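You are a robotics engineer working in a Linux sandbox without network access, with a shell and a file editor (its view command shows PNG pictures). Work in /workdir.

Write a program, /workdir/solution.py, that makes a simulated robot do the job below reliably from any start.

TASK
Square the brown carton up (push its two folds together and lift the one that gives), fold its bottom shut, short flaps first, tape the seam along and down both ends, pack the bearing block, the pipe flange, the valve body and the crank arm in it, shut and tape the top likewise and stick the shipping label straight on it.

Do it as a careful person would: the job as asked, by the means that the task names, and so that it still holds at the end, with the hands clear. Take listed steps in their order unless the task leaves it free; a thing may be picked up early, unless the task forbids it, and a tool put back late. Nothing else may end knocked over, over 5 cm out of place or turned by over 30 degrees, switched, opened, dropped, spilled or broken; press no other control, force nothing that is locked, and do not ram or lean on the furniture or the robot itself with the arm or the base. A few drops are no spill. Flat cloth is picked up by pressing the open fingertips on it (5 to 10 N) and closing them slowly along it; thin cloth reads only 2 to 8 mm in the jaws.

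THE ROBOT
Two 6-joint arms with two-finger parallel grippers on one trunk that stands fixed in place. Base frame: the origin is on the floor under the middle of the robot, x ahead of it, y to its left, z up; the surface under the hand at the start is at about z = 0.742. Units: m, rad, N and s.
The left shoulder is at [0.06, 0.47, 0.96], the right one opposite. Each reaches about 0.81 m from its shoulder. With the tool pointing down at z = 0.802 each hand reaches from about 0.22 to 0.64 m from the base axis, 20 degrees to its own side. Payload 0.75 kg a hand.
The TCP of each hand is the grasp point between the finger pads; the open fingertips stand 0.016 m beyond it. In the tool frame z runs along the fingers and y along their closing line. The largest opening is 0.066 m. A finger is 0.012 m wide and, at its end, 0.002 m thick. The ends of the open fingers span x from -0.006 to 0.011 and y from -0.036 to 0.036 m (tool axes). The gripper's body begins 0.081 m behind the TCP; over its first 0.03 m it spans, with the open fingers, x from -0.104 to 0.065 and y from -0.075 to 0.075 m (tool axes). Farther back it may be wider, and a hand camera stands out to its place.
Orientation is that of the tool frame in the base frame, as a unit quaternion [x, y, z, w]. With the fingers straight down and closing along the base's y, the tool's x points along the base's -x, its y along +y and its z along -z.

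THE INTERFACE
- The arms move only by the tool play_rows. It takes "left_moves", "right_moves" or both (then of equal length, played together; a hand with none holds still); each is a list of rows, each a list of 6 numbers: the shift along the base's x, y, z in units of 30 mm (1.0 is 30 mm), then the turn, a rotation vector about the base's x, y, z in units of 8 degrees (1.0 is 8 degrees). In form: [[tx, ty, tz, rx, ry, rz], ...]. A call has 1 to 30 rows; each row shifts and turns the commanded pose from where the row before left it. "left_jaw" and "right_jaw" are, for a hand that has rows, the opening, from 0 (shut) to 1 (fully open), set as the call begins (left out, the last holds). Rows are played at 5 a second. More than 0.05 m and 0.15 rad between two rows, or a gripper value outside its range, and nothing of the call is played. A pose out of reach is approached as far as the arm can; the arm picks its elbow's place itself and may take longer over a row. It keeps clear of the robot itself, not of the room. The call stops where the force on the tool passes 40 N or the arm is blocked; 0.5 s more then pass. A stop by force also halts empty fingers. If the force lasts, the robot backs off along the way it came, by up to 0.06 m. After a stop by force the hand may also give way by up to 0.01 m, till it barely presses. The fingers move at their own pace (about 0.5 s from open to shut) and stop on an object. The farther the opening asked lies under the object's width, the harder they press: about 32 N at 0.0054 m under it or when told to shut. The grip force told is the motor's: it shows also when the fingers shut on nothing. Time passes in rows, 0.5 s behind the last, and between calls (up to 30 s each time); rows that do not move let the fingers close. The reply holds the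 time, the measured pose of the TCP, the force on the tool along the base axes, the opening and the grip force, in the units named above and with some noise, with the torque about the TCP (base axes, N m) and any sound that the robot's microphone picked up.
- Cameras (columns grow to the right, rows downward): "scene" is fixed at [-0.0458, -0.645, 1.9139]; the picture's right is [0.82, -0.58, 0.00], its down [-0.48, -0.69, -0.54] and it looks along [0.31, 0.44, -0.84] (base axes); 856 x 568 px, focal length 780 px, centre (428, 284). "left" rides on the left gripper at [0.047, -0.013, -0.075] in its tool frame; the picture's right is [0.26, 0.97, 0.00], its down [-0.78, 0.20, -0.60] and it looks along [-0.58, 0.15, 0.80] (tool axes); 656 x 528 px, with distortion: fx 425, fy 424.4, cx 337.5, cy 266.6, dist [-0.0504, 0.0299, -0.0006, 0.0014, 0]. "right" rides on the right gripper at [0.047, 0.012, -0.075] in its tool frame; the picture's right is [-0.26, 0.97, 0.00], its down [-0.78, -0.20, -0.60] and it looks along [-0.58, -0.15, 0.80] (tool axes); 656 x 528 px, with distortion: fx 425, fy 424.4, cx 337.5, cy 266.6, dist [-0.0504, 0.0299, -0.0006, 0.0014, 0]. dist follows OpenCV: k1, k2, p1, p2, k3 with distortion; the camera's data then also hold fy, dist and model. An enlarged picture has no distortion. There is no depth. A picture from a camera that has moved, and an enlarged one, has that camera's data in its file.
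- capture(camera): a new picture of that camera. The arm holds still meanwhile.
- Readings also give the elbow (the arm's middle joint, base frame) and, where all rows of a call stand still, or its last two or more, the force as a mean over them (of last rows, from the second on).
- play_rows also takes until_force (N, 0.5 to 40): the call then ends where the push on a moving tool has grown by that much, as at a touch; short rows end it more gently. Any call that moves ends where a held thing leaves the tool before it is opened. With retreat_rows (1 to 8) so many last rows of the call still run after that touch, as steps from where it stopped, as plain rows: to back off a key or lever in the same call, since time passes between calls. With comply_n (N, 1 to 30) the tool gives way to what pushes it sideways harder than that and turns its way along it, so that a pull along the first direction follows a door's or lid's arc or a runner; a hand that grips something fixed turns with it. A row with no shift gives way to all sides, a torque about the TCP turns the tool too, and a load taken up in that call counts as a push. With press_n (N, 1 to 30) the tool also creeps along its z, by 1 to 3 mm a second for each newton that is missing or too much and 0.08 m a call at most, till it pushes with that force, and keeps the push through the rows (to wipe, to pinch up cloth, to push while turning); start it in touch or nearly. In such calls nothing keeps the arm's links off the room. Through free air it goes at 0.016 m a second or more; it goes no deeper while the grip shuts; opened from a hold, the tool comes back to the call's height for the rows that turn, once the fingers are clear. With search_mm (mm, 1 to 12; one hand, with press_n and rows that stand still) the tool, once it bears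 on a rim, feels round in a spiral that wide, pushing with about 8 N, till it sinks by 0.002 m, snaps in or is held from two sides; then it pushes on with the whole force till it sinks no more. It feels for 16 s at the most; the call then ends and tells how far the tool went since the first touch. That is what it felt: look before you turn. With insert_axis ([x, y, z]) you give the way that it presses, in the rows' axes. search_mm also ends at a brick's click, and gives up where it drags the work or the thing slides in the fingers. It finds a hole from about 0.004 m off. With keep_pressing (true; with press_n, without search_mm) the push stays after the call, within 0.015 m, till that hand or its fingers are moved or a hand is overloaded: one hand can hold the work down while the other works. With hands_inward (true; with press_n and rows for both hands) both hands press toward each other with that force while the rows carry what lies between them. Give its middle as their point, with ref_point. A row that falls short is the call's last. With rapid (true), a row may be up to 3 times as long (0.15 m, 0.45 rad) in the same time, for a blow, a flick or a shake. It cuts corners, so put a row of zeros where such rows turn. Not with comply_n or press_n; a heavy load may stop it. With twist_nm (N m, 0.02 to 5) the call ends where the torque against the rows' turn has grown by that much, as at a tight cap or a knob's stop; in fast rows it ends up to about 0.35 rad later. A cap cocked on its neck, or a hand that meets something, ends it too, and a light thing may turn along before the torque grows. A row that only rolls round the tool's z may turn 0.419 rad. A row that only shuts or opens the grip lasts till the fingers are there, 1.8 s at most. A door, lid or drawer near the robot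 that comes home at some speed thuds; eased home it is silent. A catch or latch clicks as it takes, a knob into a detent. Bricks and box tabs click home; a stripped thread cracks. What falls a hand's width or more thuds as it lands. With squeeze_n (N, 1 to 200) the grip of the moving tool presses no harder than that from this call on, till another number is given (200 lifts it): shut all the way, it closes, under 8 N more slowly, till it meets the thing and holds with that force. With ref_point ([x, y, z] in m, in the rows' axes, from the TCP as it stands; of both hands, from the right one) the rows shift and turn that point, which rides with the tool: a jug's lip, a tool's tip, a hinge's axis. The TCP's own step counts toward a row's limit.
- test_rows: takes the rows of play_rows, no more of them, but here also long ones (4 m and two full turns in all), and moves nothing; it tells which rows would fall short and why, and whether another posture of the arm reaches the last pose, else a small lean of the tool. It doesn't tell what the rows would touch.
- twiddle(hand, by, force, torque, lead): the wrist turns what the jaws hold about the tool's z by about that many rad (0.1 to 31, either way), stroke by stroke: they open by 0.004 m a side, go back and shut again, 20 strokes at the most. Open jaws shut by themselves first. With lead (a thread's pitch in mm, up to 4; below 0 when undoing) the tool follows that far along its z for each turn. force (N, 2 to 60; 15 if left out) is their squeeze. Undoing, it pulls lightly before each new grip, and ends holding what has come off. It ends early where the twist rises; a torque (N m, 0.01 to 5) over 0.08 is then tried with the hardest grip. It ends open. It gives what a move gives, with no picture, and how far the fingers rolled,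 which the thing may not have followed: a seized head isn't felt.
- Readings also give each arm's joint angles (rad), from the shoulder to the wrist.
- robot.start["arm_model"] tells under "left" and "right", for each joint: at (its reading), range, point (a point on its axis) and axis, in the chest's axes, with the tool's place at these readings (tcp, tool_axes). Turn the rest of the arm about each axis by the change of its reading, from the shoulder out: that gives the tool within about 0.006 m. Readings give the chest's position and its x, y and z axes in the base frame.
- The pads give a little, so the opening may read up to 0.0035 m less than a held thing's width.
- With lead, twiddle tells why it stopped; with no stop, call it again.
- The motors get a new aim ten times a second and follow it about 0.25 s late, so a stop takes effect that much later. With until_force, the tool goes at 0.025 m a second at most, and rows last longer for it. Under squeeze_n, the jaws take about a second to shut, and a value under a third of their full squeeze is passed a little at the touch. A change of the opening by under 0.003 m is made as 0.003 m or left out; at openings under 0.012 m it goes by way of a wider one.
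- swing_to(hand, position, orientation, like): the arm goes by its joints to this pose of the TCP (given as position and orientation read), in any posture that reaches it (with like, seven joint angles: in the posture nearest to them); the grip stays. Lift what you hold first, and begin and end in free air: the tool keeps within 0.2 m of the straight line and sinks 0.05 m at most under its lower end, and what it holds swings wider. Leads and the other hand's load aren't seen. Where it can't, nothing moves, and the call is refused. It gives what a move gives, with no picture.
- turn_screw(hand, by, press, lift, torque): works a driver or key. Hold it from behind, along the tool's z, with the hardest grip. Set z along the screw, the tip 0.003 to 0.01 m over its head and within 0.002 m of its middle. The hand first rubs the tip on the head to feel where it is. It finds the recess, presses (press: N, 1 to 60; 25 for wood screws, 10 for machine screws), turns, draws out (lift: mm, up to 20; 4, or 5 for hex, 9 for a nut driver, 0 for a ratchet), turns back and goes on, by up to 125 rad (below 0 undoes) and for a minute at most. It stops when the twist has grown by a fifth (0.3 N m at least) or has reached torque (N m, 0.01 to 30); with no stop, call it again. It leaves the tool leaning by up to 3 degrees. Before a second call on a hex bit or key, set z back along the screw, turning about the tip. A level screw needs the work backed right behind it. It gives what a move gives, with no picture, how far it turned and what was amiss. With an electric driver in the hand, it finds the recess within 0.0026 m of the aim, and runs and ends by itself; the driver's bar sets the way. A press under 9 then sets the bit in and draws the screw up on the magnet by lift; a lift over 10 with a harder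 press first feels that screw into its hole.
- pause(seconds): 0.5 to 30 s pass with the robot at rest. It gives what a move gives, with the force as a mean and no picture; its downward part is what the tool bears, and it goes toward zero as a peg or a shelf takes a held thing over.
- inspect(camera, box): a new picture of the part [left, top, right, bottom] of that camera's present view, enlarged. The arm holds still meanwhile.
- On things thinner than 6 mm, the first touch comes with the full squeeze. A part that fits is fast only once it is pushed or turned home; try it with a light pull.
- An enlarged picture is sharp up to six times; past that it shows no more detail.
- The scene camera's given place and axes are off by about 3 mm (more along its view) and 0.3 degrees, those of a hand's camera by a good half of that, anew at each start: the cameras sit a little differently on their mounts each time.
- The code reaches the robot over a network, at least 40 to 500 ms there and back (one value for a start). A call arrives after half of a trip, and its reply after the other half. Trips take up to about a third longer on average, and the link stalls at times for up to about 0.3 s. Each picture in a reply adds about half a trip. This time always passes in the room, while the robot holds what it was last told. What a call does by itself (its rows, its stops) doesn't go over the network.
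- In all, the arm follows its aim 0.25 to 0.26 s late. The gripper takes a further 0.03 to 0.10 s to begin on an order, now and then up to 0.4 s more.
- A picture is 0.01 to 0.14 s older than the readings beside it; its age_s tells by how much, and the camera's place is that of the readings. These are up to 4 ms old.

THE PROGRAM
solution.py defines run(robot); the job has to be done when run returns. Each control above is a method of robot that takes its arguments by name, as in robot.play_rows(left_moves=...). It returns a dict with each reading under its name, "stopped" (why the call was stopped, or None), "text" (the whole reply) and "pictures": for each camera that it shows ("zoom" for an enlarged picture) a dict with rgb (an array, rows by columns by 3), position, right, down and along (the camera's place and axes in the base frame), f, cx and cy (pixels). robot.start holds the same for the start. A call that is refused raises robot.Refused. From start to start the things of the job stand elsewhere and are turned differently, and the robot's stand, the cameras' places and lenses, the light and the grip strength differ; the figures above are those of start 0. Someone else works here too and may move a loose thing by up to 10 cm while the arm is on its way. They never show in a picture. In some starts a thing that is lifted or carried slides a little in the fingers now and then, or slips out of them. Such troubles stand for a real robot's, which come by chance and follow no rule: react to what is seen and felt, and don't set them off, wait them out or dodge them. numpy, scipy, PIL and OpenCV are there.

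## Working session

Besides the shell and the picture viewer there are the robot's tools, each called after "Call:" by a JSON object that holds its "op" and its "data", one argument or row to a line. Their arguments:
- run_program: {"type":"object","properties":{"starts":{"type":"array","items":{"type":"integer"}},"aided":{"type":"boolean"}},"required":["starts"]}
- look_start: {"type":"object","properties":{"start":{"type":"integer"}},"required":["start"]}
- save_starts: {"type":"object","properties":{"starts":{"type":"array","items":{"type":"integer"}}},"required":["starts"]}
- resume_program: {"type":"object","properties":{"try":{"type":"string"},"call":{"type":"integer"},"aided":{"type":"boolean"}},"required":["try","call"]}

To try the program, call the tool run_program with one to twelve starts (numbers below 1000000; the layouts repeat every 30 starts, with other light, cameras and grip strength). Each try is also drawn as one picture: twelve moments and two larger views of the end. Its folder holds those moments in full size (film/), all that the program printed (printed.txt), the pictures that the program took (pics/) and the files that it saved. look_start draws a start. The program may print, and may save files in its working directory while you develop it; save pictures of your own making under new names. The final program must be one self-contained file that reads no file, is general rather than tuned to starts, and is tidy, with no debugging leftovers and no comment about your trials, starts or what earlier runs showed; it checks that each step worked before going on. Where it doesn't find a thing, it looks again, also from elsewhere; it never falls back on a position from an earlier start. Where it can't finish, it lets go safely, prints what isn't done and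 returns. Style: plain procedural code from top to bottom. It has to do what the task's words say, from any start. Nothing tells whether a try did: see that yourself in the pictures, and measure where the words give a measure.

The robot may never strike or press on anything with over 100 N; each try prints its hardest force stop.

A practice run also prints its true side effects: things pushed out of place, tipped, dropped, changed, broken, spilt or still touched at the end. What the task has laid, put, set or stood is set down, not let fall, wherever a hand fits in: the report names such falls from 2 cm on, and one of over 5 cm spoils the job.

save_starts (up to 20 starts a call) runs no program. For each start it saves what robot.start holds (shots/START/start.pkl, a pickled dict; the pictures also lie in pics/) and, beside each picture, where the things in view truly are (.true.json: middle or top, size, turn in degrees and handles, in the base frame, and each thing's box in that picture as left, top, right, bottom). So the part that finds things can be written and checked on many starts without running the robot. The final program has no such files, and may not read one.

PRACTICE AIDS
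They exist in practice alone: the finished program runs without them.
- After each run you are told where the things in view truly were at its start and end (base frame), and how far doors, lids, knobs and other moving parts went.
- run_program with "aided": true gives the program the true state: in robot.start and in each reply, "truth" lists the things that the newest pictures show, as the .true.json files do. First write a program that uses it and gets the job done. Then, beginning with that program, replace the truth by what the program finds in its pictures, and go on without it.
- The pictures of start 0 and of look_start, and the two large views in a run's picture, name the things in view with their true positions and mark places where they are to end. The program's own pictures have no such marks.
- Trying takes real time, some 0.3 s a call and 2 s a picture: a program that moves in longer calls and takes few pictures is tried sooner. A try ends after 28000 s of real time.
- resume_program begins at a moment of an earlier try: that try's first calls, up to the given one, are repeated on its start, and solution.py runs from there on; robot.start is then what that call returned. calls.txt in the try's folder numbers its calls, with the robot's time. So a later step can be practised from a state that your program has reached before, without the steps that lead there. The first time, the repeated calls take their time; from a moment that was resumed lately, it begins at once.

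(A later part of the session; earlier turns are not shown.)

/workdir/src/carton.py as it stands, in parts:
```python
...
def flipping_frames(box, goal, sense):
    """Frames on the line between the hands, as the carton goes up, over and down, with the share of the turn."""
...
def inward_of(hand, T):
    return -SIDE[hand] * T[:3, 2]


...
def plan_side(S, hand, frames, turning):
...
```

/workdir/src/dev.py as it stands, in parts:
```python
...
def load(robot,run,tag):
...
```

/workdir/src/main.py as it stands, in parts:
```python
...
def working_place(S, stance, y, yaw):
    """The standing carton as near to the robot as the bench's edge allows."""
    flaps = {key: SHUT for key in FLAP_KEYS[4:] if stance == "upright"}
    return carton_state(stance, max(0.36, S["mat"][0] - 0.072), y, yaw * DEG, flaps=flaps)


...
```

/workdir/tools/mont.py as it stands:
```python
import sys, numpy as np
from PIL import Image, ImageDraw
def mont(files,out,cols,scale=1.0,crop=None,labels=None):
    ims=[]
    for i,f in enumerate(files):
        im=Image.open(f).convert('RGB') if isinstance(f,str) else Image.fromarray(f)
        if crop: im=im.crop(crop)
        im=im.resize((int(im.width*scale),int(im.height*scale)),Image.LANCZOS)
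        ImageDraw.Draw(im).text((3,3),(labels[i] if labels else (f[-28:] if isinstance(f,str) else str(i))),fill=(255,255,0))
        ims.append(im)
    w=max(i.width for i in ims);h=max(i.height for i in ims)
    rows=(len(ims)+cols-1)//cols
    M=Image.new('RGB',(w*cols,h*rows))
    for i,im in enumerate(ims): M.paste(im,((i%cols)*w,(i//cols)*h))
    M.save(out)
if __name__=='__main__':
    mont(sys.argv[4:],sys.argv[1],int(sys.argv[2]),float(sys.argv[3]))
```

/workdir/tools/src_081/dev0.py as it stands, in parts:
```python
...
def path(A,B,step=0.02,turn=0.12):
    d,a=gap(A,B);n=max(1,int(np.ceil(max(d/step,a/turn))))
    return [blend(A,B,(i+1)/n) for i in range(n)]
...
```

```bash
cd /workdir; grep -n "turn over\|span\|carton is\|shift" runs/094_start1/log.txt | tail -40; python3 tools/mont.py /tmp/m.png 2 1 runs/094_start1/s_041_held.png runs/094_start1/s_042_down.png runs/094_start1/s_043_held.png runs/094_start1/s_044_down.png; cat src/main.py src/dev.py
```

```text
72:carton is bottom up [0.3753, -0.0588] [58.2, 87.8, 85.8, 86.4] 0.88
79:shift [1.0, 1.0]
81:span 0.0022 [-1.085, -0.5048, 3.4502] [0.1061, -0.8566, 0.1431]
82:span 0.0019 [0.8223, -1.4268, 3.0429] [2.1457, -2.1846, 0.5652]
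83:span 0.0019 [0.6532, -0.3131, 2.6291] [2.0118, -0.9419, 0.7496]
84:span 0.002 [1.4775, -0.5355, 2.2501] [3.3367, -1.4268, 0.6135]
85:span 0.0024 [0.9633, -0.8411, 2.3694] [3.0683, -1.2323, 0.8659]
87:carton is bottom up [0.3566, -0.0628] [65.5, 87.6] 0.86
88:turn over 1 left [0.8746, 1.0]
89:turn over 1 right [1.0, 0.3828]
90:turn over -1 left [1.0, 1.0]
91:turn over -1 right [1.0, 0.4619]
93:span 0.0014 [-2.1082, 0.0016, 2.5371] [0.8588, -2.1241, 0.5235]
94:span 0.0013 [-0.6531, -0.0815, 2.6736] [2.3618, -2.4162, -0.8696]
95:span 0.0015 [-0.7084, 0.9704, 1.2753] [5.5837, -2.6392, -0.3418]
96:span 0.0017 [0.2552, 1.019, 1.9211] [5.1389, -1.6695, 1.439]
97:span 0.0009 [1.4992, 1.9167, 0.4587] [3.7289, -0.0924, 4.4447]
98:span 0.0011 [1.985, 1.0345, 1.0332] [3.7772, -0.1769, 2.0271]
99:span 0.0007 [-0.4195, 1.2498, -1.7071] [2.1191, -0.4681, 0.6922]
100:span 0.0007 [-3.2247, 2.0157, -8.2546] [1.7763, -0.6293, 0.5286]
101:span -0.0001 [1.6007, 1.8243, -7.1093] [2.8282, 0.4089, 0.5975]
102:span -0.0003 [0.096, 1.8938, -1.2934] [3.4456, -0.2347, 2.7775]
103:span -0.0001 [1.0225, 0.9168, -0.3482] [2.2807, -0.3443, 2.8172]
104:span 0.0005 [0.2667, 0.8235, -0.6958] [2.8225, -0.6985, 1.827]
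105:span 0.0014 [-0.7687, 0.9775, -5.236] [3.3129, -0.8013, 1.3699]
106:span 0.0017 [-4.0598, 1.043, -11.5392] [1.6712, -1.6152, 0.0806]
107:span 0.0019 [-4.9971, 1.1726, -12.0347] [1.9025, -1.8864, -0.4014]
108:span 0.0015 [-2.9518, 1.3063, -6.9918] [2.3017, -1.1577, -0.8312]
110:carton is upright [0.3756, -0.0702] [65.5, 87.8, -8.2, 1.0, 1.6, -0.3] 0.77
from square import *

# ---------------------------------------------------------------- the job

UPPER_FLAPS = FLAP_KEYS[:4]


def working_place(S, stance, y, yaw):
    """The standing carton as near to the robot as the bench's edge allows."""
    flaps = {key: SHUT for key in FLAP_KEYS[4:] if stance == "upright"}
    return carton_state(stance, max(0.36, S["mat"][0] - 0.072), y, yaw * DEG, flaps=flaps)


def look_round(S):
    S["box"] = lying_box(survey(S), FLAT_FOLD)
    missing = scan(S, SHAPES)
    if missing:
        raise Trouble("the %s can't be found" % missing[0])
    find_carton(S, S["box"], fold_spread=0.01)


def stand_bottom_up(S):
    for _ in range(3):
        box, goal = S["box"], working_place(S, "bottom up", -0.06, 62)
        stand_on_end(S, box, goal)
        if find_carton(S, goal | {"fold": box["fold"]}, box, loose=UPPER_FLAPS)["stance"] == "bottom up":
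            return
    raise Trouble("the carton doesn't stand on end")


def shut_short_flaps(S):
    for _ in range(4):
        box = S["box"]
        if min(flap_angle(box, hand) for hand in HANDS) > 72:
            return
        fold_short_flaps(S, box)
        find_carton(S, *(with_flaps(box, degrees, *HANDS) for degrees in (83, 94, 55)), box, loose=UPPER_FLAPS)
    raise Trouble("the short flaps don't stay in")


def shut_long_flaps(S):
    """Ends with the left hand holding both flaps down."""
    for _ in range(3):
        box = S["box"]
        fold_long_flaps(S, box)
        guesses = [with_flaps(with_flaps(box, left, "back"), right, "front") for left, right in ((90, 90), (90, 35), (35, 90), (15, 15))]
        held = find_carton(S, *guesses, hands=["right"], loose=UPPER_FLAPS[::2])
        peek(S, "long")
        if min(flap_angle(held, wall) for wall in LONG_FLAP.values()) > 80:
            return
        withdraw(S, "left")
        find_carton(S, *(with_flaps(box | {"place": held["place"]}, degrees, "front", "back") for degrees in (35, 10, 60)), loose=UPPER_FLAPS)
    raise Trouble("the long flaps don't shut")


def tape_shut(S):
    box = S["box"]
    take_gun(S)
    heard_all = lay_tape(S, box)
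    lay_gun_down(S)
    box = find_carton(S, box, *(with_flaps(box, degrees, "front", "back") for degrees in (60, 35)), loose=UPPER_FLAPS[::2])
    peek(S, "taped")
    tape_pictures(S, box)
    note("taped", heard_all)
    if min(flap_angle(box, wall) for wall in LONG_FLAP.values()) < 82:
        raise Trouble("the tape doesn't hold")
    S["box"] = with_flaps(box, 90, *WALLS)


def bring_to(S, y, yaw, within):
    """Slide the carton to its working place, unless it stands near enough."""
    for _ in range(3):
        box = S["box"]
        goal = box | {"place": working_place(S, box["stance"], y, yaw)["place"]}
        if np.all(np.abs(box["place"] - goal["place"]) < within):
            return
        shift_carton(S, box, goal)
        find_carton(S, goal, box)


def turn_upright(S):
    for _ in range(3):
        bring_to(S, -0.06, 66, (0.03, 0.025, 7 * DEG))
        box, goal = S["box"], working_place(S, "upright", -0.06, 66)
        turn_over(S, box, goal)
        if find_carton(S, goal, box, loose=UPPER_FLAPS)["stance"] == "upright":
            return
    raise Trouble("the carton isn't turned over")


def open_for_packing(S):
    bring_to(S, -0.02, 63, (0.012, 0.012, 5 * DEG))
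    for _ in range(2):
        box = S["box"]
        splay_long_flaps(S, box)
        box = find_carton(S, *(with_flaps(box, degrees, "front", "back") for degrees in (-30, -10)), loose=UPPER_FLAPS)
        if max(flap_angle(box, wall) for wall in LONG_FLAP.values()) < -12:
            return


def pack_parts(S):
    for name in PARTS:
        pack(S, name)
        find_carton(S, S["box"], loose=UPPER_FLAPS)


STEPS = [("seen", look_round), ("square", square_up), ("up", stand_bottom_up), ("short1", shut_short_flaps), ("long1", shut_long_flaps), ("tape1", tape_shut),
         ("over", turn_upright), ("open", open_for_packing), ("packed", pack_parts), ("short2", shut_short_flaps), ("long2", shut_long_flaps), ("tape2", tape_shut),
         ("label", stick_label)]
import pickle,sys,os,json
import motion
from motion import *
LOG=[None]
def fmt(x):
    if isinstance(x,np.ndarray): return np.round(x,4).tolist() if x.dtype.kind=='f' else x.tolist()
    if isinstance(x,(float,np.floating)): return round(float(x),4)
    if isinstance(x,(tuple,list)): return [fmt(y) for y in x]
    if isinstance(x,dict): return {k:fmt(y) for k,y in x.items()}
    return x
def L(*a):
    if LOG[0] is None: LOG[0]=open('log.txt','w')
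    print(*[fmt(x) for x in a],file=LOG[0],flush=True)
def hook():
    for m in list(sys.modules.values()):
        if getattr(m,'__file__','') and str(m.__file__).startswith('/workdir/src') and hasattr(m,'note'): m.note=L; m.peek=snap; m.show_fit=show_fit_; m.bear_note=bear_note_; m.tape_pictures=tape_pictures_; m.true_side=true_side_
def save(S,tag):
    n=S['robot']._n-1+S.get('call0',0)
    d={k:v for k,v in S.items() if k not in('robot','views')}
    d['call0']=n
    d['scene']={k:v for k,v in d['scene'].items() if k in('rgb','T','f','c','camera','read')}
    pickle.dump(d,open(f'state_{tag}.pkl','wb')); L('== saved',tag,'call',n,'t',S['reply']['t'])
def load(robot,run,tag):
    S=pickle.load(open(f'/workdir/runs/{run}/state_{tag}.pkl','rb')); S['robot']=robot
    if 'joints' not in S:
        S['joints']={h:read_joints(S['reply'],h)+offsets(S,h) for h in HANDS};S['heading']={h:np.zeros(6) for h in HANDS}
    for k in('push','pushing'): S.setdefault(k,{h:np.zeros(3) for h in HANDS})
    if int(run[:3])<68:
        for h in HANDS: S['bias'][h][3:]=S['bias'][h][3:]@S['aim'][h][:3,:3]
    S.setdefault('point',{h:TIP for h in HANDS});S.setdefault('load',{h:(TIP,0.0) for h in HANDS})
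    if int(run[:3])<73:
        for h in HANDS:
            S['bias'][h]=np.zeros(6);O=orders_for(S,h,[S['aim'][h]])[0][0];A=S['order'][h]
            S['bias'][h]=np.concatenate([A[:3,3]-O[:3,3],rotvec(O[:3,:3].T@A[:3,:3])])
    S.setdefault('grip',None)
    return S
def truth(r):
    return {t['name'].replace('brown carton ',''):t for t in r.get('truth',[])}
def show(S,tag='',hands=HANDS):
    r=S['reply']
    for h in hands: L(tag,h,'t',r['t'],'tip',tip(S,h),'lag',(lag(S,h)[:3]*1000).round(1),(lag(S,h)[3:]/DEG).round(1),'F',r[h+'_contact_force'],'w',width(S,h))
def angles(S,tag='',r=None):
    t=truth(r or S['reply'])
    c=t.get('brown carton',{})
    if c: CARTON[0]=c
    L(tag,c.get('centre'),c.get('yaw'),c.get('tilt'),' '.join(sorted(''.join(w[0] if w!='back' else 'k' for w in k.split())+'=%g'%v['now'] for k,v in t.items() if 'now' in v and (abs(v['now'])>0.9))))
def snap(S,tag,c=(0.42,0,0.8),r=0.22,cams=()):
    uv=project(S['scene'],np.array(c)+block((-r*0.7,-r,-0.06),(r*0.7,r,r*0.5)))
    h,w=S['scene']['rgb'].shape[:2]
    k=min(1,max(np.ptp(uv[:,0])/w,np.ptp(uv[:,1])/h,1/6));size=k*vec(w,h)
    co=np.clip((uv.min(0)+uv.max(0)-size)/2,0,vec(w,h)-size)
    rr=S['robot'].inspect(camera='scene',box=[int(v) for v in (*co,*(co+size))])
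    S['snapn']=S.get('snapn',0)+1
    cv2.imwrite(f"s_{S['snapn']:03d}_{tag}.png",rr['pictures']['zoom']['rgb'][...,::-1])
    for cam in cams:
        cv2.imwrite(f"s_{S['snapn']:03d}_{tag}_{cam}.png",S['robot'].capture(camera=cam)['pictures'][cam]['rgb'][...,::-1])
    if 'truth' in rr: angles(S,tag,rr)
    return rr
def fold(S,tag='',cams=()):
    t=truth(snap(S,tag,cams=cams))
    return t['left wall']['now'] if 'left wall' in t else t['right wall']['now'] if 'right wall' in t else 180-t['back wall']['now']
def draw(v,groups):
    im=v['rgb'].copy()
    im[v['hidden']>0]=im[v['hidden']>0]//2+np.array([0,0,60],'u1')
    for name,sol in groups:
        s=(line_samples if sol.shape[1]==2 else outline_samples)(v,v['T'],sol,3)
        if len(s):
            for p in project(v,edge_points(sol.reshape(-1,3),s)): cv2.circle(im,(int(round(p[0])),int(round(p[1]))),1,(255,0,255),-1)
    return im
NF=[0]
def show_fit_(views,groups):
    NF[0]+=1
    cv2.imwrite(f'f_{NF[0]:03d}.png',np.hstack([cv2.resize(draw(v,groups),(int(v['rgb'].shape[1]*400/v['rgb'].shape[0]),400),interpolation=cv2.INTER_AREA) for v in views])[...,::-1])
def true_things(start):
    d=pickle.load(open('/workdir/tools/layouts.pkl','rb'))[start%30]
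    return {n:t for n,t in d.items() if 'carton' not in n}
def true_obstacles(start):
    out=[]
    for n,t in true_things(start).items():
        s=np.array(t['size'])/2;lo,hi=t['foot_top_z']
        if abs(t['tilt']-90)<30: s=s[[0,2,1]]
        out.append(at(pose((*t['centre'][:2],0),rz(t['yaw']*DEG)),block((-s[0],-s[1],lo),(s[0],s[1],hi))))
    return np.array(out)
def keep_view(v,tag):
    pickle.dump({k:v[k] for k in v if k in('rgb','T','f','c','camera','read','hidden','joints','jitter')},open(f'view_{tag}.pkl','wb'))
    cv2.imwrite(f's_v_{tag}.png',v['rgb'][...,::-1])
def load_view(path):
    v=pickle.load(open(path,'rb'))
    soft=cv2.GaussianBlur(v['rgb'].astype(np.float32),(0,0),0.7);log=np.log(soft+6)
    v.update(soft=soft,red=log[...,0]-log[...,1],blue=log[...,2]-log[...,1],light=log[...,1]);return v
def fake_things(S,start):
    from things import SHAPES,remember,thing_frame
    T=true_things(start);S['things']={};S['solids']={};S.setdefault('packed',[])
    for n in SHAPES:
        t=T.get(n) or T.get({'label':'shipping label','tape gun':'red tape gun'}.get(n))
        if t is None: t={'centre':{'tape gun':(.55,-.37),'valve body':(.3,.5),'label':(.58,.3)}[n],'yaw':-90 if n=='label' else 0}
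        remember(S,n,thing_frame(*t['centre'][:2],(t['yaw']+90*(n=='label'))*DEG))
def drive(robot,steps,first=None,last=None,run=None):
    import traceback,time,motion
    names=[n for n,_ in steps]
    S=load(robot,run,first) if first else motion.begin(robot)
    for n,f in steps[names.index(first)+1 if first else 0:names.index(last)+1 if last else None]:
        t0=time.process_time()
        try: f(S)
        except Exception as e:
            L('!! FAILED',n,repr(e),traceback.format_exc()[-600:] if not isinstance(e,Trouble) else '')
            print('FAILED',n,repr(e)); return S
        save(S,n); L('cpu',round(time.process_time()-t0,1))
    return S
def bear_note_(S,k):
    r=lambda v:' '.join('%.1f'%x for x in v)
    angles(S,'bear %d L %s | %s R %s | %s'%(k,r(S['push']['left']),r(lag(S,'left')[:3]*1000),r(S['push']['right']),r(lag(S,'right')[:3]*1000)))
def tape_strip(box,views,tag):
    from seam import seam_points
    P=seam_points(box,np.arange(-.215,.215,.0005),np.arange(-.06,.06,.0005))
    cv2.imwrite(f't_{tag}.png',np.vstack([sample(v['rgb'],project(v,P)).transpose(1,0,2) for v in views])[...,::-1])

def tape_pictures_(S,box):
    from seam import end_view
    box=box|{'flaps':box['flaps']|{k:np.pi/2 for k in (('front',-1),('back',-1),('left',-1),('right',-1))}}
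    vs=[end_view(S,box,e) for e in (-1,1)]; tag=box['stance'][:2]
    for v,e in zip(vs,'ab'): keep_view(v,tag+e)
    pickle.dump(box,open(f'box_{tag}.pkl','wb')); tape_strip(box,vs,tag)

CARTON=[None]
def true_side_(S):
    t=truth(S['reply']); g=t.get('red tape gun'); c=t.get('brown carton') or CARTON[0]
    if not g or not c: return '?'
    a=c['yaw']*DEG; yh=vec(-np.sin(a),np.cos(a),0); up=1 if abs(wrap(a-150*DEG))<1.5 else -1
    G=tool(S,'right')@inv(S['grip']); dy=wrap((g['yaw']-c['yaw']+180)*DEG+np.pi*(up<0)); flat=abs(G[2,0])<.8
    return '[y %.0f %s]'%(((np.array(g['centre'])-c['centre'])@yh*up-.0768*up-(.15*np.sin(dy) if flat else .1415*np.sin((g['tilt']-90)*DEG)))*1000,'yaw %.0f'%(dy/DEG) if flat else 't%s'%g['tilt'])
```

View /tmp/m.png

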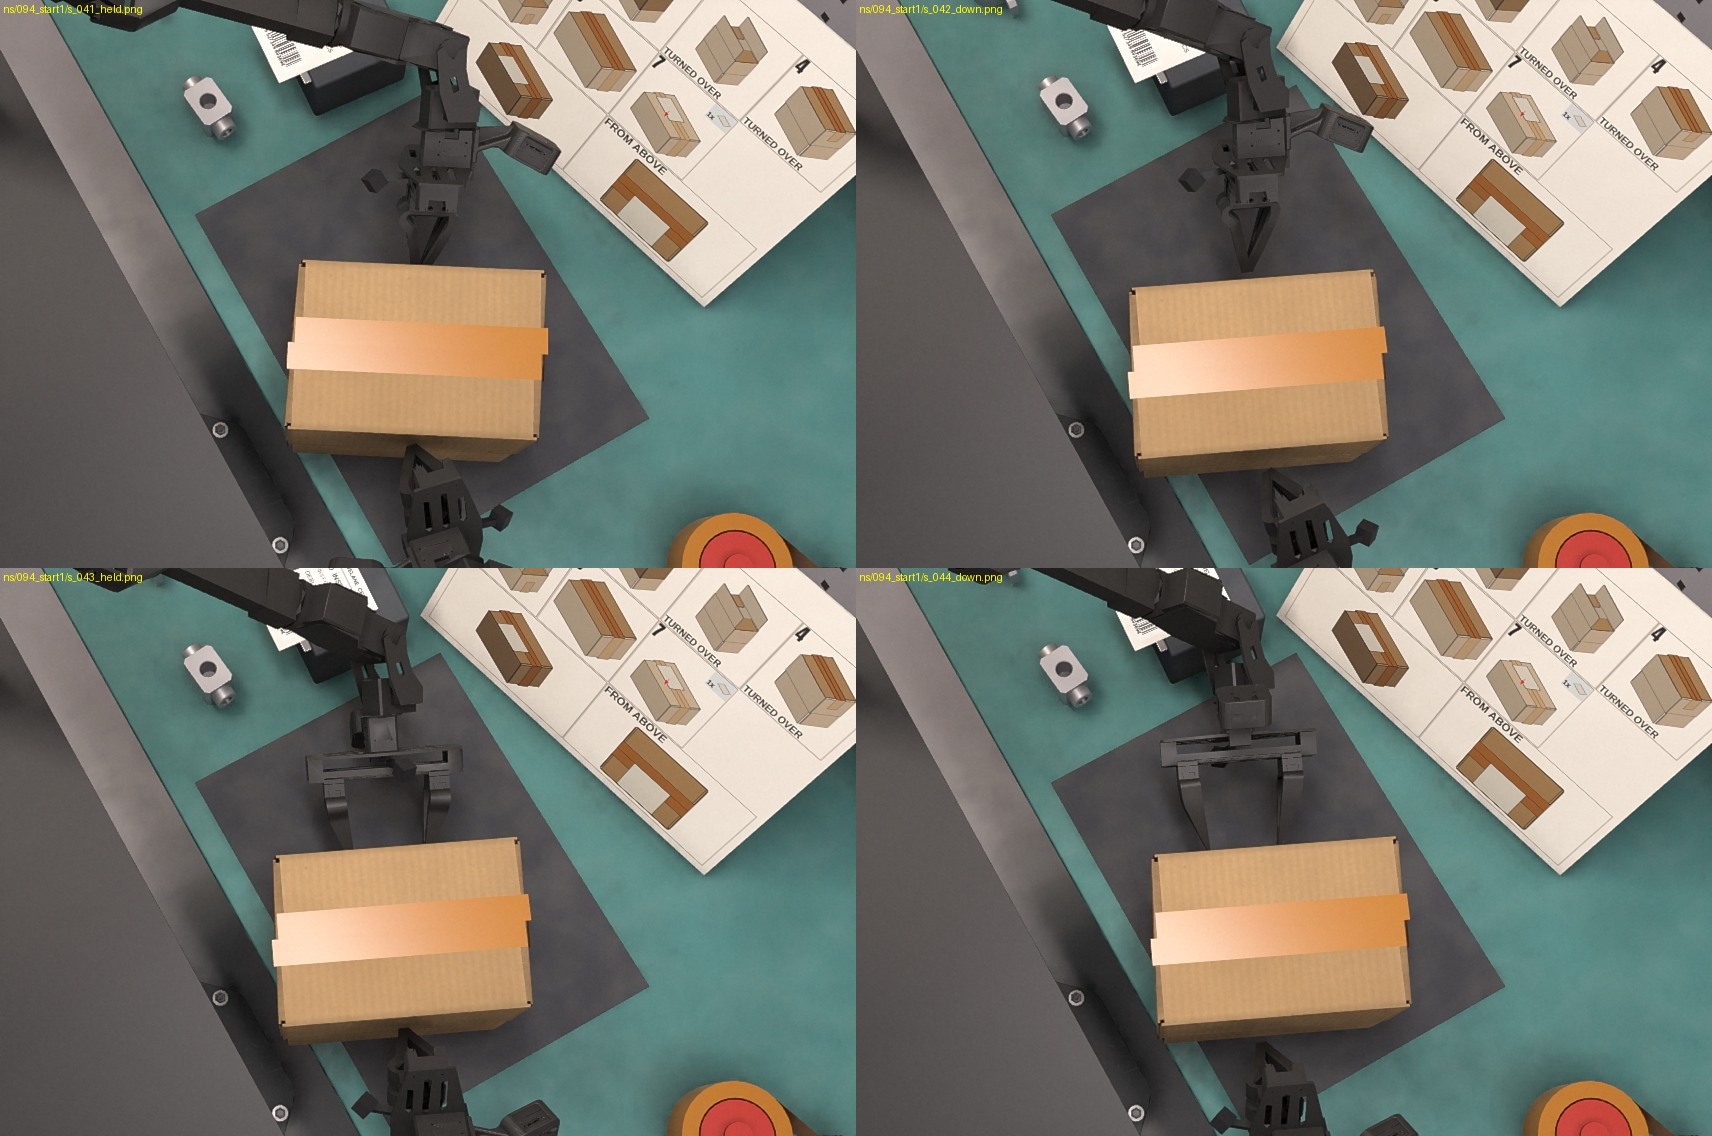

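```bash
cd /workdir; sed -n 76,115p runs/094_start1/log.txt | grep -v "^span"; ls runs/094_start1/film; tail -32 runs/094_start1/calls.txt | cut -c1-150; grep -n "turn over\|span\|held\|down" runs/061_start8/log.txt | head -40
```

```text
taped True
== saved tape1 call 346 t 585.6
cpu 4.2
shift [1.0, 1.0]
held [0.42, 0.008, 0.868] 148.0 90 fbf=90.3 ftf=1.5 kbf=90 kw=92.3 lbf=90 lw=87.7 rbf=93.2 rw=87.7
down [0.392, 0.008, 0.868] 155.0 90 fbf=90.3 ftf=1 kbf=89.9 kw=92.3 lbf=90 lw=87.7 rbf=93.1 rw=87.7
carton is bottom up [0.3566, -0.0628] [65.5, 87.6] 0.86
turn over 1 left [0.8746, 1.0]
turn over 1 right [1.0, 0.3828]
turn over -1 left [1.0, 1.0]
turn over -1 right [1.0, 0.4619]
held [0.392, 0.009, 0.868] 155.0 90 fbf=90.3 ftf=1 kbf=89.9 kw=92.3 lbf=90 lw=87.7 rbf=93.1 rw=87.7
down [0.411, -0.001, 0.868] 155.0 90 fbf=90.2 ftf=-1.6 kbf=89.8 ktf=1.4 kw=92.3 lbf=89.9 rbf=92.4 rw=87.7
carton is upright [0.3756, -0.0702] [65.5, 87.8, -8.2, 1.0, 1.6, -0.3] 0.77
== saved over call 399 t 672.4
cpu 1.2
00_399s.png
01_421s.png
02_444s.png
03_469s.png
04_494s.png
05_520s.png
06_520s.png
07_549s.png
08_578s.png
09_609s.png
10_642s.png
11_674s.png
368 623.4 s inspect
369 630.0 s play_rows
370 631.6 s play_rows
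371 633.0 s play_rows
372 634.0 s play_rows
373 635.4 s play_rows
374 636.9 s play_rows
375 637.3 s inspect
376 638.9 s play_rows
377 640.4 s play_rows
378 641.8 s play_rows
379 643.2 s play_rows
380 644.6 s play_rows
381 646.0 s play_rows
382 647.5 s play_rows
383 648.9 s play_rows
384 650.5 s play_rows
385 651.9 s play_rows
386 653.3 s play_rows
387 654.7 s play_rows
388 656.1 s play_rows
389 657.5 s play_rows
390 658.9 s play_rows
391 660.5 s play_rows
392 662.2 s play_rows
393 662.5 s inspect
394 664.3 s play_rows
395 671.1 s play_rows
396 672.4 s pause
397 672.7 s capture
398 673.1 s capture
399 673.6 s inspect
1:turn over 1 left [0.8746, 1.0]
2:turn over 1 right [1.0, 0.1139]
3:turn over -1 left [0.1751, 1.0]
4:turn over -1 right [1.0, 0.4197]
5:held carton [0.431, 0.055, 0.868] 154.0 90 fbf=90.3 ftf=6.3 kbf=90.2 kw=87.6 lbf=90 lw=92.4 rbf=90 rw=92.4
6:span 0.0041 [-0.2606, -0.5899, -0.6615] [1.0619, 1.6022, 1.7594] [42.6854, 22.0016, 127.1966, 144.7864, 27.502, -67.3798]
8:span 0.0039 [-0.4237, 0.8592, 0.5373] [2.2093, 1.94, 7.8099] [42.6854, 19.0222, 127.1966, 139.9163, 24.9237, -62.3951]
9:span 0.0038 [-1.4975, 2.2668, -3.495] [2.8834, 2.0008, 8.5396] [42.3989, 14.8969, 127.082, 131.6084, 22.1162, -53.8007]
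10:span 0.0036 [-1.3588, 2.3649, 0.2224] [4.3484, 1.615, 8.6365] [41.5967, 11.9748, 126.7956, 120.7795, 21.0848, -43.4875]
11:span 0.0034 [-2.4115, 2.4982, 0.415] [4.7378, 1.1716, 7.8473] [40.9092, 10.0841, 126.681, 114.8207, 21.0848, -37.9871]
13:span 0.0031 [-2.7436, 1.5319, 3.1234] [3.5736, 0.8494, 6.9443] [40.2216, 9.3965, 126.681, 111.7841, 21.6005, -35.6953]
14:span 0.0031 [-3.648, -0.2775, 2.654] [0.1047, 0.9303, 2.9172] [39.4195, 9.5111, 126.9102, 113.2738, 22.4026, -38.2163]
15:span 0.0027 [-2.0172, -0.2165, 4.3104] [-0.1348, 1.7983, 1.9844] [38.5028, 10.7716, 127.4831, 114.878, 23.7205, -40.9092]
17:span 0.0028 [-1.5774, 0.3788, 3.7281] [-0.8645, 2.5823, 2.144] [37.586, 13.5791, 128.3998, 120.2065, 26.1269, -47.7847]
18:span 0.003 [-0.3836, 1.0781, 3.653] [0.5893, 2.8651, 6.5322] [36.7839, 11.2873, 128.3998, 114.0186, 26.0123, -42.227]
19:span 0.0034 [-0.4498, 1.0409, 2.9305] [1.5464, 2.4747, 5.3221] [36.2109, 9.2819, 128.228, 108.0025, 26.0123, -36.3828]
20:span 0.0035 [0.799, 0.8834, 2.8738] [-0.7772, 3.4847, 7.2671] [35.2942, 8.9954, 128.1134, 106.1118, 26.5279, -35.0077]
22:span 0.0037 [-1.1312, 0.2242, 1.5021] [-1.3831, 2.3396, 3.3684] [34.6067, 9.2246, 128.3998, 106.7993, 27.6739, -37.0131]
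23:span 0.0032 [2.0951, 0.2542, 2.1971] [-1.1982, 2.7628, 4.4276] [33.8045, 10.8862, 129.0874, 109.4922, 28.9917, -40.7946]
24:span 0.0022 [2.4084, 1.3317, -0.1796] [0.1374, 2.2227, 2.4046] [33.1743, 13.2926, 129.7749, 113.3883, 30.8251, -46.5242]
26:span 0.0031 [2.4744, 0.5301, 0.6491] [0.7547, 2.1524, 2.327] [32.3721, 17.3033, 130.5198, 118.7742, 33.6899, -54.4883]
27:down carton [0.429, 0.012, 0.794] -15.0 90 fbf=90.2 ftf=6.4 kbf=90 kw=87.6 lbf=89.9 lw=92.4 rbf=89.9
```

```bash
cd /workdir; cat src/motion.py
```

```text
from vision import *

# ---------------------------------------------------------------- moving

JAW = 0.066
TIP = vec(0.004, 0, 0.016)
STIFFNESS = vec(48, 200, 200, 70, 37, 10)
HAND_HULL = np.vstack([block((-0.002, -0.036, 0.016), (0.010, 0.036, 0.016))[::2], block((-0.040, -0.076, -0.110), (0.035, 0.076, -0.075)),
                       block((-0.110, -0.030, -0.135), (0.065, 0.030, -0.075))])
ROBOT_TRUNK = block((-0.3, -0.6, 0.3), (0.16, 0.6, 0.83))[None]
STICKING = vec(0.28, 0.56, 0.46, 0.15, 0.10, 0.28) * DEG
ELBOW_WEIGHT, WRIST_WEIGHT, HAND_WEIGHT = 3.5, 4.1, 2.8


class Trouble(Exception):
    """A step that can't be finished."""


def note(*a):
    pass


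def begin(robot):
    S = {"robot": robot, "reply": robot.start, "errors": np.zeros(len(ERRORS_SPREAD)), "errors cov": np.diag(ERRORS_SPREAD ** 2),
         "order": {}, "aim": {}, "joints": {}, "heading": {}, "push": {}, "pushing": {}, "bias": {},
         "point": {hand: TIP for hand in HANDS}, "load": {hand: (TIP, 0.0) for hand in HANDS},
         "things": {}, "solids": {}, "packed": [], "grip": None}
    for hand in HANDS:
        resume_from_here(S, hand)
    return S


def read_pose(S, hand):
    reply = S["reply"]
    return pose(reply[hand + "_position"], Rotation.from_quat(reply[hand + "_orientation"]).as_matrix())


def offsets(S, hand):
    return S["errors"][ERRORS_AT[hand]:ERRORS_AT[hand] + 6]


def tool(S, hand):
    """Where the tool truly is."""
    q = read_joints(S["reply"], hand)
    return arm_chain(hand, q + offsets(S, hand))[0] @ inv(arm_chain(hand, q)[0]) @ read_pose(S, hand)


def tip(S, hand):
    return at(tool(S, hand), TIP)


def tip_pose(p, R):
    return pose(p - R @ TIP, R)


def width(S, hand):
    return S["reply"][hand + "_grip_width"]


def resume_from_here(S, hand):
    S["aim"][hand] = tool(S, hand)
    S["joints"][hand] = read_joints(S["reply"], hand) + offsets(S, hand)
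    S["heading"][hand], S["bias"][hand] = np.zeros(6), np.zeros(6)
    S["push"][hand] = S["pushing"][hand] = np.zeros(3)
    S["order"][hand] = orders_for(S, hand, [S["aim"][hand]])[0][0]


def joints_for(hand, T, near):
    found = [near + wrap(q - near) for q in arm_solutions(hand, T)]
    return min(found, key=lambda q: np.abs(q - near)[3:].sum()) if found else near


def ease(hand, poses):
    """How well inside its reach and its joints' ranges the arm can keep along the poses (1 is well), and its first joint angles."""
    margin = min(1.0, (0.602 - max(reach(hand, T) for T in poses)) / 0.05)
    best = (min(margin, 0.0) - 9, None)
    for first in arm_solutions(hand, poses[0]):
        qs = [first]
        for T in poses[1:]:
            qs.append(joints_for(hand, T, qs[-1]))
        qs = np.array(qs)
        room = np.minimum(qs - JOINT_LOW, JOINT_HIGH - qs).min(0) / (vec(20, 12, 20, 35, 20, 35) * DEG)
        straight = np.abs(qs[:, 4]).min() / (25 * DEG)
        best = max(best, (min(margin, room.min(), straight) - 0.01 * np.abs(qs[:, [3, 5]]).mean(), first), key=lambda b: b[0])
    return best


def blend_push(S, hand, share):
    return S["pushing"][hand] + share * (S["push"][hand] - S["pushing"][hand])


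def orders_for(S, hand, path):
    """The poses to command so that the tool truly follows the path: each soft joint is led by its friction and by what it bears."""
    q, heading, bias, orders = S["joints"][hand], S["heading"][hand], S["bias"][hand], []
    middle, weight = S["load"][hand]
    for T in path:
        q, before = joints_for(hand, T, q), q
        heading = np.clip(heading + (q - before) / (0.25 * STICKING), -1, 1)
        model, points, dirs = arm_chain(hand, q)
        torques = np.cross(dirs, at(T, S["point"][hand]) - points) @ blend_push(S, hand, (len(orders) + 1) / len(path))
        for place, newton, joints in ((points[2], ELBOW_WEIGHT, 2), (points[3], WRIST_WEIGHT, 3), (at(T, -0.1 * EZ), HAND_WEIGHT, 6), (at(T, middle), weight, 6)):
            torques[:joints] += newton * np.cross(dirs, place - points)[:joints, 2]
        led = q - offsets(S, hand) + torques / STIFFNESS + STICKING * vec(1, (1 + abs(torques[1])) / 4, 1, 1, 1, 1) * heading
        order = arm_chain(hand, led)[0] @ inv(model) @ T
        orders.append((pose(order[:3, 3] + bias[:3], order[:3, :3] @ rot(bias[3:])), q, heading))
    return orders


def follow(S, left=None, right=None, jaws=None, **options):
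    """Play paths of true tool poses, one pose to a row. Returns why they were cut short, or None."""
    paths = {hand: list(path) for hand, path in zip(HANDS, (left, right)) if path is not None}
    count = max(len(path) for path in paths.values())
    paths = {hand: path + path[-1:] * (count - len(path)) for hand, path in paths.items()}
    done = 0
    while done < count:
        orders = {hand: orders_for(S, hand, path[done:done + 30]) for hand, path in paths.items()}
        rows, used = {hand: [] for hand in paths}, 0
        for k in range(min(30, count - done)):
            gaps = [gap(S["order"][hand], orders[hand][k][0]) for hand in paths]
            parts = min(30, max(1, *(int(np.ceil(max(d / 0.048, a / 0.145))) for d, a in gaps)))
            if len(rows[next(iter(paths))]) + parts > 30:
                break
            for hand in paths:
                A, (B, S["joints"][hand], S["heading"][hand]) = S["order"][hand], orders[hand][k]
                row = np.concatenate([(B[:3, 3] - A[:3, 3]) / 0.03, rotvec(B[:3, :3] @ A[:3, :3].T) / (8 * DEG)]) / parts
                rows[hand] += [row.tolist()] * parts
                S["order"][hand], S["aim"][hand] = B, paths[hand][done + k]
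            used += 1
        call = dict(options)
        for hand in paths:
            call[hand + "_moves"] = rows[hand]
            if jaws and hand in jaws and done == 0:
                call[hand + "_jaw"] = float(np.clip(jaws[hand] / JAW, 0, 1))
        S["reply"] = S["robot"].play_rows(**call)
        done += used
        S["pushing"].update({hand: S["push"][hand] for hand in paths})
        for hand in paths:
            measured = read_joints(S["reply"], hand) + offsets(S, hand)
            if np.abs(measured - S["joints"][hand]).max() > 1.0:
                note("posture differs", hand, measured / DEG, S["joints"][hand] / DEG)
                S["joints"][hand] = joints_for(hand, S["aim"][hand], measured)
        if S["reply"]["stopped"]:
            note("stopped", S["reply"]["stopped"][:70], [(hand, tip(S, hand), lag(S, hand)[:3] * 1000, read_joints(S["reply"], hand) / DEG, S["reply"][hand + "_contact_force"]) for hand in paths])
            for hand in HANDS:
                resume_from_here(S, hand)
            return S["reply"]["stopped"]
    return None


def move(S, left=None, right=None, step=0.035, turn=0.14, **options):
    """Straight lines through one pose or a list of poses for each hand; lists are walked side by side."""
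    goals = {hand: [g] if isinstance(g, np.ndarray) else list(g) for hand, g in zip(HANDS, (left, right)) if g is not None}
    paths, last = {hand: [] for hand in goals}, dict(S["aim"])
    for k in range(max(len(g) for g in goals.values())):
        ahead = {hand: g[min(k, len(g) - 1)] for hand, g in goals.items()}
        count = max(1, *(int(np.ceil(max(np.divide(gap(last[hand], T), (step, turn))) - 1e-6)) for hand, T in ahead.items()))
        for hand, T in ahead.items():
            paths[hand] += [blend(last[hand], T, (i + 1) / count) for i in range(count)]
            last[hand] = T
    return follow(S, **paths, **options)


def hull(T):
    return at(T, HAND_HULL)


def hand_solids(opening):
    """The two fingers, then the rest of the hand, in the tool's frame."""
    finger = np.where(BOX_CORNERS[:, 2:] > 0, block((-0.002, 0, 0), (0.010, 0.003, 0.016)), block((-0.032, 0, -0.045), (0.028, 0.024, 0)))
    side = [finger + (0, opening / 2, 0), block((-0.032, opening / 2, -0.081), (0.028, opening / 2 + 0.028, -0.045))]
    return np.array([part * vec(1, s, 1) for part in side for s in (1, -1)] + [
        block((-0.040, -0.076, -0.111), (0.035, 0.076, -0.079)), block((0.030, -0.030, -0.095), (0.066, 0.030, -0.062)),
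        block((-0.112, -0.030, -0.137), (-0.040, 0.030, -0.086)), block((-0.036, -0.036, -0.230), (0.036, 0.036, -0.111))])


def clearance(ours, theirs):
    """The least distance between two sets of blocks, a little short if anything; negative where they overlap."""
    edges = np.vstack([(s[:, [1, 2, 4]] - s[:, :1]).reshape(-1, 3) for s in (ours, theirs)])
    edges /= np.linalg.norm(edges, axis=1, keepdims=True) * np.where(edges @ (0.9, 0.3, 0.1) < 0, -1, 1)[:, None]
    edges = edges[np.unique(np.round(edges, 1) @ (441, 21, 1), return_index=True)[1]]
    i, j = np.triu_indices(len(edges), 1)
    ways = np.vstack([edges, np.cross(edges[i], edges[j]), edges[i] + edges[j], edges[i] - edges[j]])
    ways /= np.maximum(np.linalg.norm(ways, axis=1, keepdims=True), 1e-9)
    a, b = ours @ ways.T, theirs @ ways.T
    return np.maximum(a.min(1)[:, None] - b.max(1)[None], b.min(1)[None] - a.max(1)[:, None]).max(2).min()


def best_of(options, *ratings):
    """The option whose worst rating is the best, and that rating; the cheaper ratings come first, ties go to the earlier option."""
    best = (None, -np.inf)
    for option in options:
        score = 1.0
        for rating in ratings:
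            score = min(score, rating(option))
            if score <= best[1]:
                break
        else:
            best = (option, score)
            if score >= 0.95:
                break
    return best


def climb(starts, spread, *ratings, rounds=260):
    """Improve the worst rating of the best few starts by random steps; returns the best numbers and their rating."""
    random, spread = np.random.default_rng(0), np.asarray(spread, float)

    def rate(x, beaten=-np.inf):
        scores = []
        for rating in ratings:
            scores += np.minimum(np.atleast_1d(rating(x)), 1.5).tolist()
            if min(scores) <= beaten:
                break
        return -0.1 * np.logaddexp.reduce(-10 * np.array(scores))

    best = (-np.inf, None)
    for score, x in sorted(((rate(x), x) for x in starts), key=lambda found: -found[0])[:4]:
        for k in range(rounds):
            if score > 1.0:
                return x, score
            other = x + spread * random.normal(size=len(x)) * (random.random(len(x)) < 0.5) * (1 - 0.8 * k / rounds)
            score, x = max((score, x), (rate(other, score), other), key=lambda found: found[0])
        best = max(best, (score, x), key=lambda found: found[0])
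        if score > 0.7:
            break
    return best[1], best[0]


def free_path(S, hand, T, floor):
    """From the aim to T: the wrist goes straight, or over a hump to keep the hand above the floor, and its joints turn evenly."""
    q0, q = S["joints"][hand], arm_solutions(hand, T)[0]
    a, b = (P[:3, 3] - HAND_LENGTH * P[:3, 2] for P in (S["aim"][hand], T))
    count = int(np.ceil(max(np.linalg.norm(b - a) / 0.035 + abs(q - q0)[3:5].sum() / 0.25, abs(q - q0)[3:].sum() / 0.13, 2)))
    first, last = hull(S["aim"][hand])[:, 2].min(), hull(T)[:, 2].min()
    path = []
    for s in np.arange(1, count) / count:
        wrist, P = a + s * (b - a), None
        for _ in range(2):
            if P is not None:
                wrist = wrist + EZ * max(0.0, min(floor, first + 0.6 * s, last + 0.6 * (1 - s)) - hull(P)[:, 2].min())
            out = wrist - shoulder(hand)
            wrist = shoulder(hand) + unit(out) * min(np.linalg.norm(out), 0.60)
            arm = arm_solutions(hand, pose(wrist + HAND_LENGTH * EZ))[0]
            P = arm_chain(hand, np.concatenate([arm[:3], (q0 + s * (q - q0))[3:]]))[0]
        path.append(P)
    return path + [T]


def travel(S, left=None, right=None, floor=0.86, **options):
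    """Through free air to the first of the poses that each hand is to take, in the posture that suits them all."""
    paths = {}
    for hand, goal in zip(HANDS, (left, right)):
        if goal is not None:
            poses = [goal] if isinstance(goal, np.ndarray) else goal
            if not arm_solutions(hand, poses[0]):
                raise Trouble("the %s hand can't reach its work" % hand)
            paths[hand] = free_path(S, hand, poses[0], floor)
    return follow(S, **paths, **options)


def go(S, hand, goal, jaw=None, **options):
    return move(S, **{hand: goal}, jaws=None if jaw is None else {hand: jaw}, **options)


def set_jaw(S, hand, opening, rows=3, **options):
    follow(S, **{hand: [S["aim"][hand]] * rows}, jaws={hand: opening}, **options)
    return width(S, hand)


def lag(S, hand):
    """How far the tool is from its aim: shift and turn."""
    A, T = S["aim"][hand], tool(S, hand)
    return np.concatenate([A[:3, 3] - T[:3, 3], rotvec(A[:3, :3] @ T[:3, :3].T)])


def settle(S, *hands, within=0.002, tries=3):
    """In free air, take out what the soft joints leave between the aim and the tool."""
    for _ in range(tries):
        off = [hand for hand in hands if np.linalg.norm(lag(S, hand)[:3]) > within or np.linalg.norm(lag(S, hand)[3:]) > 0.03]
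        if not off:
            return
        for hand in off:
            miss = joints_for(hand, tool(S, hand), S["joints"][hand]) - S["joints"][hand]
            S["heading"][hand] = np.clip(S["heading"][hand] - miss / (0.25 * STICKING) * (np.abs(miss) > 0.12 * DEG), -1, 1)
            limit = np.repeat([0.045, 0.16], 3)
            behind = np.concatenate([lag(S, hand)[:3], lag(S, hand)[3:] @ S["aim"][hand][:3, :3]])
            S["bias"][hand] = np.clip(S["bias"][hand] + 0.8 * behind, -limit, limit)
        follow(S, **{hand: [S["aim"][hand]] for hand in off})


def feel(S, hand, way, limit, step=0.002, behind=0.0035):
    """Creep along a way till the tool stays behind its aim. Returns whether it met something."""
    start, before = S["aim"][hand], lag(S, hand)[:3] @ way
    for distance in np.arange(step, limit + step / 2, step):
        if follow(S, **{hand: [shifted(start, distance * way)]}) or lag(S, hand)[:3] @ way - before > behind:
            return True
    return False


def strongest_push(S, hand, way):
    """The most that the soft joints give along a way before the arm counts as blocked."""
    model, points, dirs = arm_chain(hand, S["joints"][hand])
    J = np.cross(dirs, model[:3, 3] - points)
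    return 0.056 / np.linalg.norm(J.T @ (J @ way / STIFFNESS))


def point_lag(S, hand):
    return at(S["aim"][hand], S["point"][hand]) - at(tool(S, hand), S["point"][hand])


def missing_force(S, hand, behind=None):
    """The further push that would bring a lagging tool to its aim."""
    model, points, dirs = arm_chain(hand, S["joints"][hand])
    J = np.cross(dirs, at(model, S["point"][hand]) - points)
    return np.linalg.solve(J.T @ (J / STIFFNESS[:, None]) + 0.0015 * np.eye(3), point_lag(S, hand) if behind is None else behind)


def bear_along(S, steps, most=6.0, step=0.008):
    """Take each hand through its (pose, expected push) steps; what it lags is made up for by pushing harder, up to a limit."""
    extra = {hand: np.zeros(3) for hand in steps}
    for k in range(len(next(iter(steps.values())))):
        for hand in steps:
            S["push"][hand] = steps[hand][k][1] + extra[hand]
        if move(S, **{hand: steps[hand][k][0] for hand in steps}, step=step):
            return False
        bear_note(S, k)
        for hand in steps:
            extra[hand] = extra[hand] + 0.8 * missing_force(S, hand)
            extra[hand] *= min(1.0, most / max(np.linalg.norm(extra[hand]), 1e-9))
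    return True


def rest(S, seconds=0.5):
    S["reply"] = S["robot"].pause(seconds=seconds)


def look(S, camera):
    return make_view(S, camera, S["robot"].capture(camera=camera)["pictures"][camera], S["reply"])


def look_closely(S, points):
    """An enlarged picture of the scene camera round these points."""
    picture = S["scene"]
    h, w = picture["rgb"].shape[:2]
    uv = project(picture, points)
    size = min(max(np.ptp(uv[:, 0]) / w, np.ptp(uv[:, 1]) / h, 1 / 6) * vec(w, h), vec(w, h), key=lambda s: s[0])
    corner = np.clip((uv.min(0) + uv.max(0) - size) / 2, 0, vec(w, h) - size)
    box = [int(round(v)) for v in (*corner, *(corner + size))]
    return make_view(S, "scene", S["robot"].inspect(camera="scene", box=box)["pictures"]["zoom"], S["reply"])


def leaning(tilt, towards, closing):
    """Tool axes with the fingers down, leant by tilt so that they point towards a bearing, closing along another."""
    z = vec(np.sin(tilt) * np.cos(towards), np.sin(tilt) * np.sin(towards), -np.cos(tilt))
    lean = rot(unit(np.cross(-EZ, z)) * abs(tilt))
    return lean @ axes(-EZ, vec(np.cos(closing), np.sin(closing), 0))


def eased(hand, T, limit=0.575):
    """The pose, leant about the fingertips towards the shoulder as far as the arm's reach needs."""
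    for _ in range(40):
        if reach(hand, T) > limit:
            T = turned(T, unit(np.cross(T[:3, 2], at(T, TIP) - shoulder(hand))) * DEG, at(T, TIP))
    return T


def parked(hand):
    return pose((0.27, 0.40 * SIDE[hand], 1.0), axes(-EZ, EY))


def lift_off(S, *hands):
    """The hands stop pushing and rise straight up a little, so that they drag nothing along."""
    S["push"].update({hand: np.zeros(3) for hand in hands})
    move(S, **{hand: [shifted(S["aim"][hand], up * EZ) for up in (0.004, 0.014)] for hand in hands})


def withdraw(S, *hands):
    """The hands back off the way their fingers point, then rise."""
    lift_off(S, *hands)
    ways = {}
    for hand in hands:
        back = shifted(S["aim"][hand], -0.04 * S["aim"][hand][:3, 2])
        ways[hand] = [back, eased(hand, shifted(back, EZ * np.clip(0.97 - at(back, TIP)[2], 0.0, 0.15)))]
    move(S, **ways, step=0.02)


def peek(*a, **k):
    pass


def show_fit(*a, **k):
    pass


def bear_note(*a, **k):
    pass


def true_side(S):
    return ""
```

```bash
cd /workdir; python3 tools/mont.py /tmp/m.png 2 1 runs/094_start1/film/10_642s.png runs/094_start1/f_010.png; cat > /tmp/a.py <<'E'
import sys; sys.path[:0]=['/workdir/src','/workdir/tools']
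from main import *; from dev import *
S=load(None,'094_start1','tape1')
for place,sense in (((0.3566,-0.0628,65.5*DEG),-1),((0.3566,-0.0628,65.5*DEG),1)):
    box=S['box']|{'place':vec(*place)}
    goal=working_place(S,'upright',-0.06,66)
    fr=flipping_frames(box,goal,sense)
    for hand in HANDS:
        poses,sc=plan_side(S,hand,fr,hand=='left')
        print(sense,hand,sc)
        for k in (0,4,8,12,16):
            T=poses[k];i=inward_of(hand,fr[k][0]);print('  ',k,np.round(at(T,TIP),3),'inward in tool',np.round(T[:3,:3].T@i,2),'up in tool',np.round(T[2,:3],2))
E
python3 /tmp/a.py
```

```text
-1 left 1.0
   0 [0.39  0.01  0.835] inward in tool [ 0.41 -0.    0.91] up in tool [ 0.91 -0.   -0.41]
   4 [0.39  0.011 0.905] inward in tool [0.34 0.   0.94] up in tool [ 0.74 -0.62 -0.26]
   8 [0.391 0.01  0.874] inward in tool [0.07 0.   1.  ] up in tool [-0. -1. -0.]
   12 [0.392 0.012 0.901] inward in tool [-0.2   0.    0.98] up in tool [-0.77 -0.62 -0.16]
   16 [0.392 0.013 0.828] inward in tool [-0.28 -0.    0.96] up in tool [-0.96 -0.   -0.28]
-1 right 1.0
   0 [ 0.324 -0.134  0.835] inward in tool [0.   0.57 0.82] up in tool [-0.    0.82 -0.57]
   4 [ 0.325 -0.134  0.905] inward in tool [0.   0.57 0.82] up in tool [-0.    0.82 -0.57]
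   8 [ 0.326 -0.133  0.874] inward in tool [-0.    0.57  0.82] up in tool [ 0.    0.82 -0.57]
   12 [ 0.327 -0.132  0.901] inward in tool [-0.    0.57  0.82] up in tool [ 0.    0.82 -0.57]
   16 [ 0.328 -0.132  0.828] inward in tool [0.   0.57 0.82] up in tool [ 0.    0.82 -0.57]
1 left 0.8746345802875943
   0 [0.39  0.01  0.835] inward in tool [-0.28  0.    0.96] up in tool [-0.96 -0.   -0.28]
   4 [0.39  0.01  0.907] inward in tool [-0.2   0.    0.98] up in tool [-0.77 -0.62 -0.16]
   8 [0.391 0.01  0.878] inward in tool [ 0.07 -0.    1.  ] up in tool [-0. -1. -0.]
   12 [0.392 0.013 0.904] inward in tool [ 0.34 -0.    0.94] up in tool [ 0.74 -0.62 -0.26]
   16 [0.393 0.014 0.828] inward in tool [ 0.41 -0.    0.91] up in tool [ 0.91 -0.   -0.41]
1 right 1.0
   0 [ 0.324 -0.134  0.835] inward in tool [0.   0.57 0.82] up in tool [-0.    0.82 -0.57]
   4 [ 0.325 -0.134  0.907] inward in tool [0.   0.57 0.82] up in tool [-0.    0.82 -0.57]
   8 [ 0.326 -0.133  0.878] inward in tool [-0.    0.57  0.82] up in tool [ 0.    0.82 -0.57]
   12 [ 0.327 -0.132  0.904] inward in tool [-0.    0.57  0.82] up in tool [ 0.    0.82 -0.57]
   16 [ 0.328 -0.132  0.828] inward in tool [0.   0.57 0.82] up in tool [ 0.    0.82 -0.57]
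```

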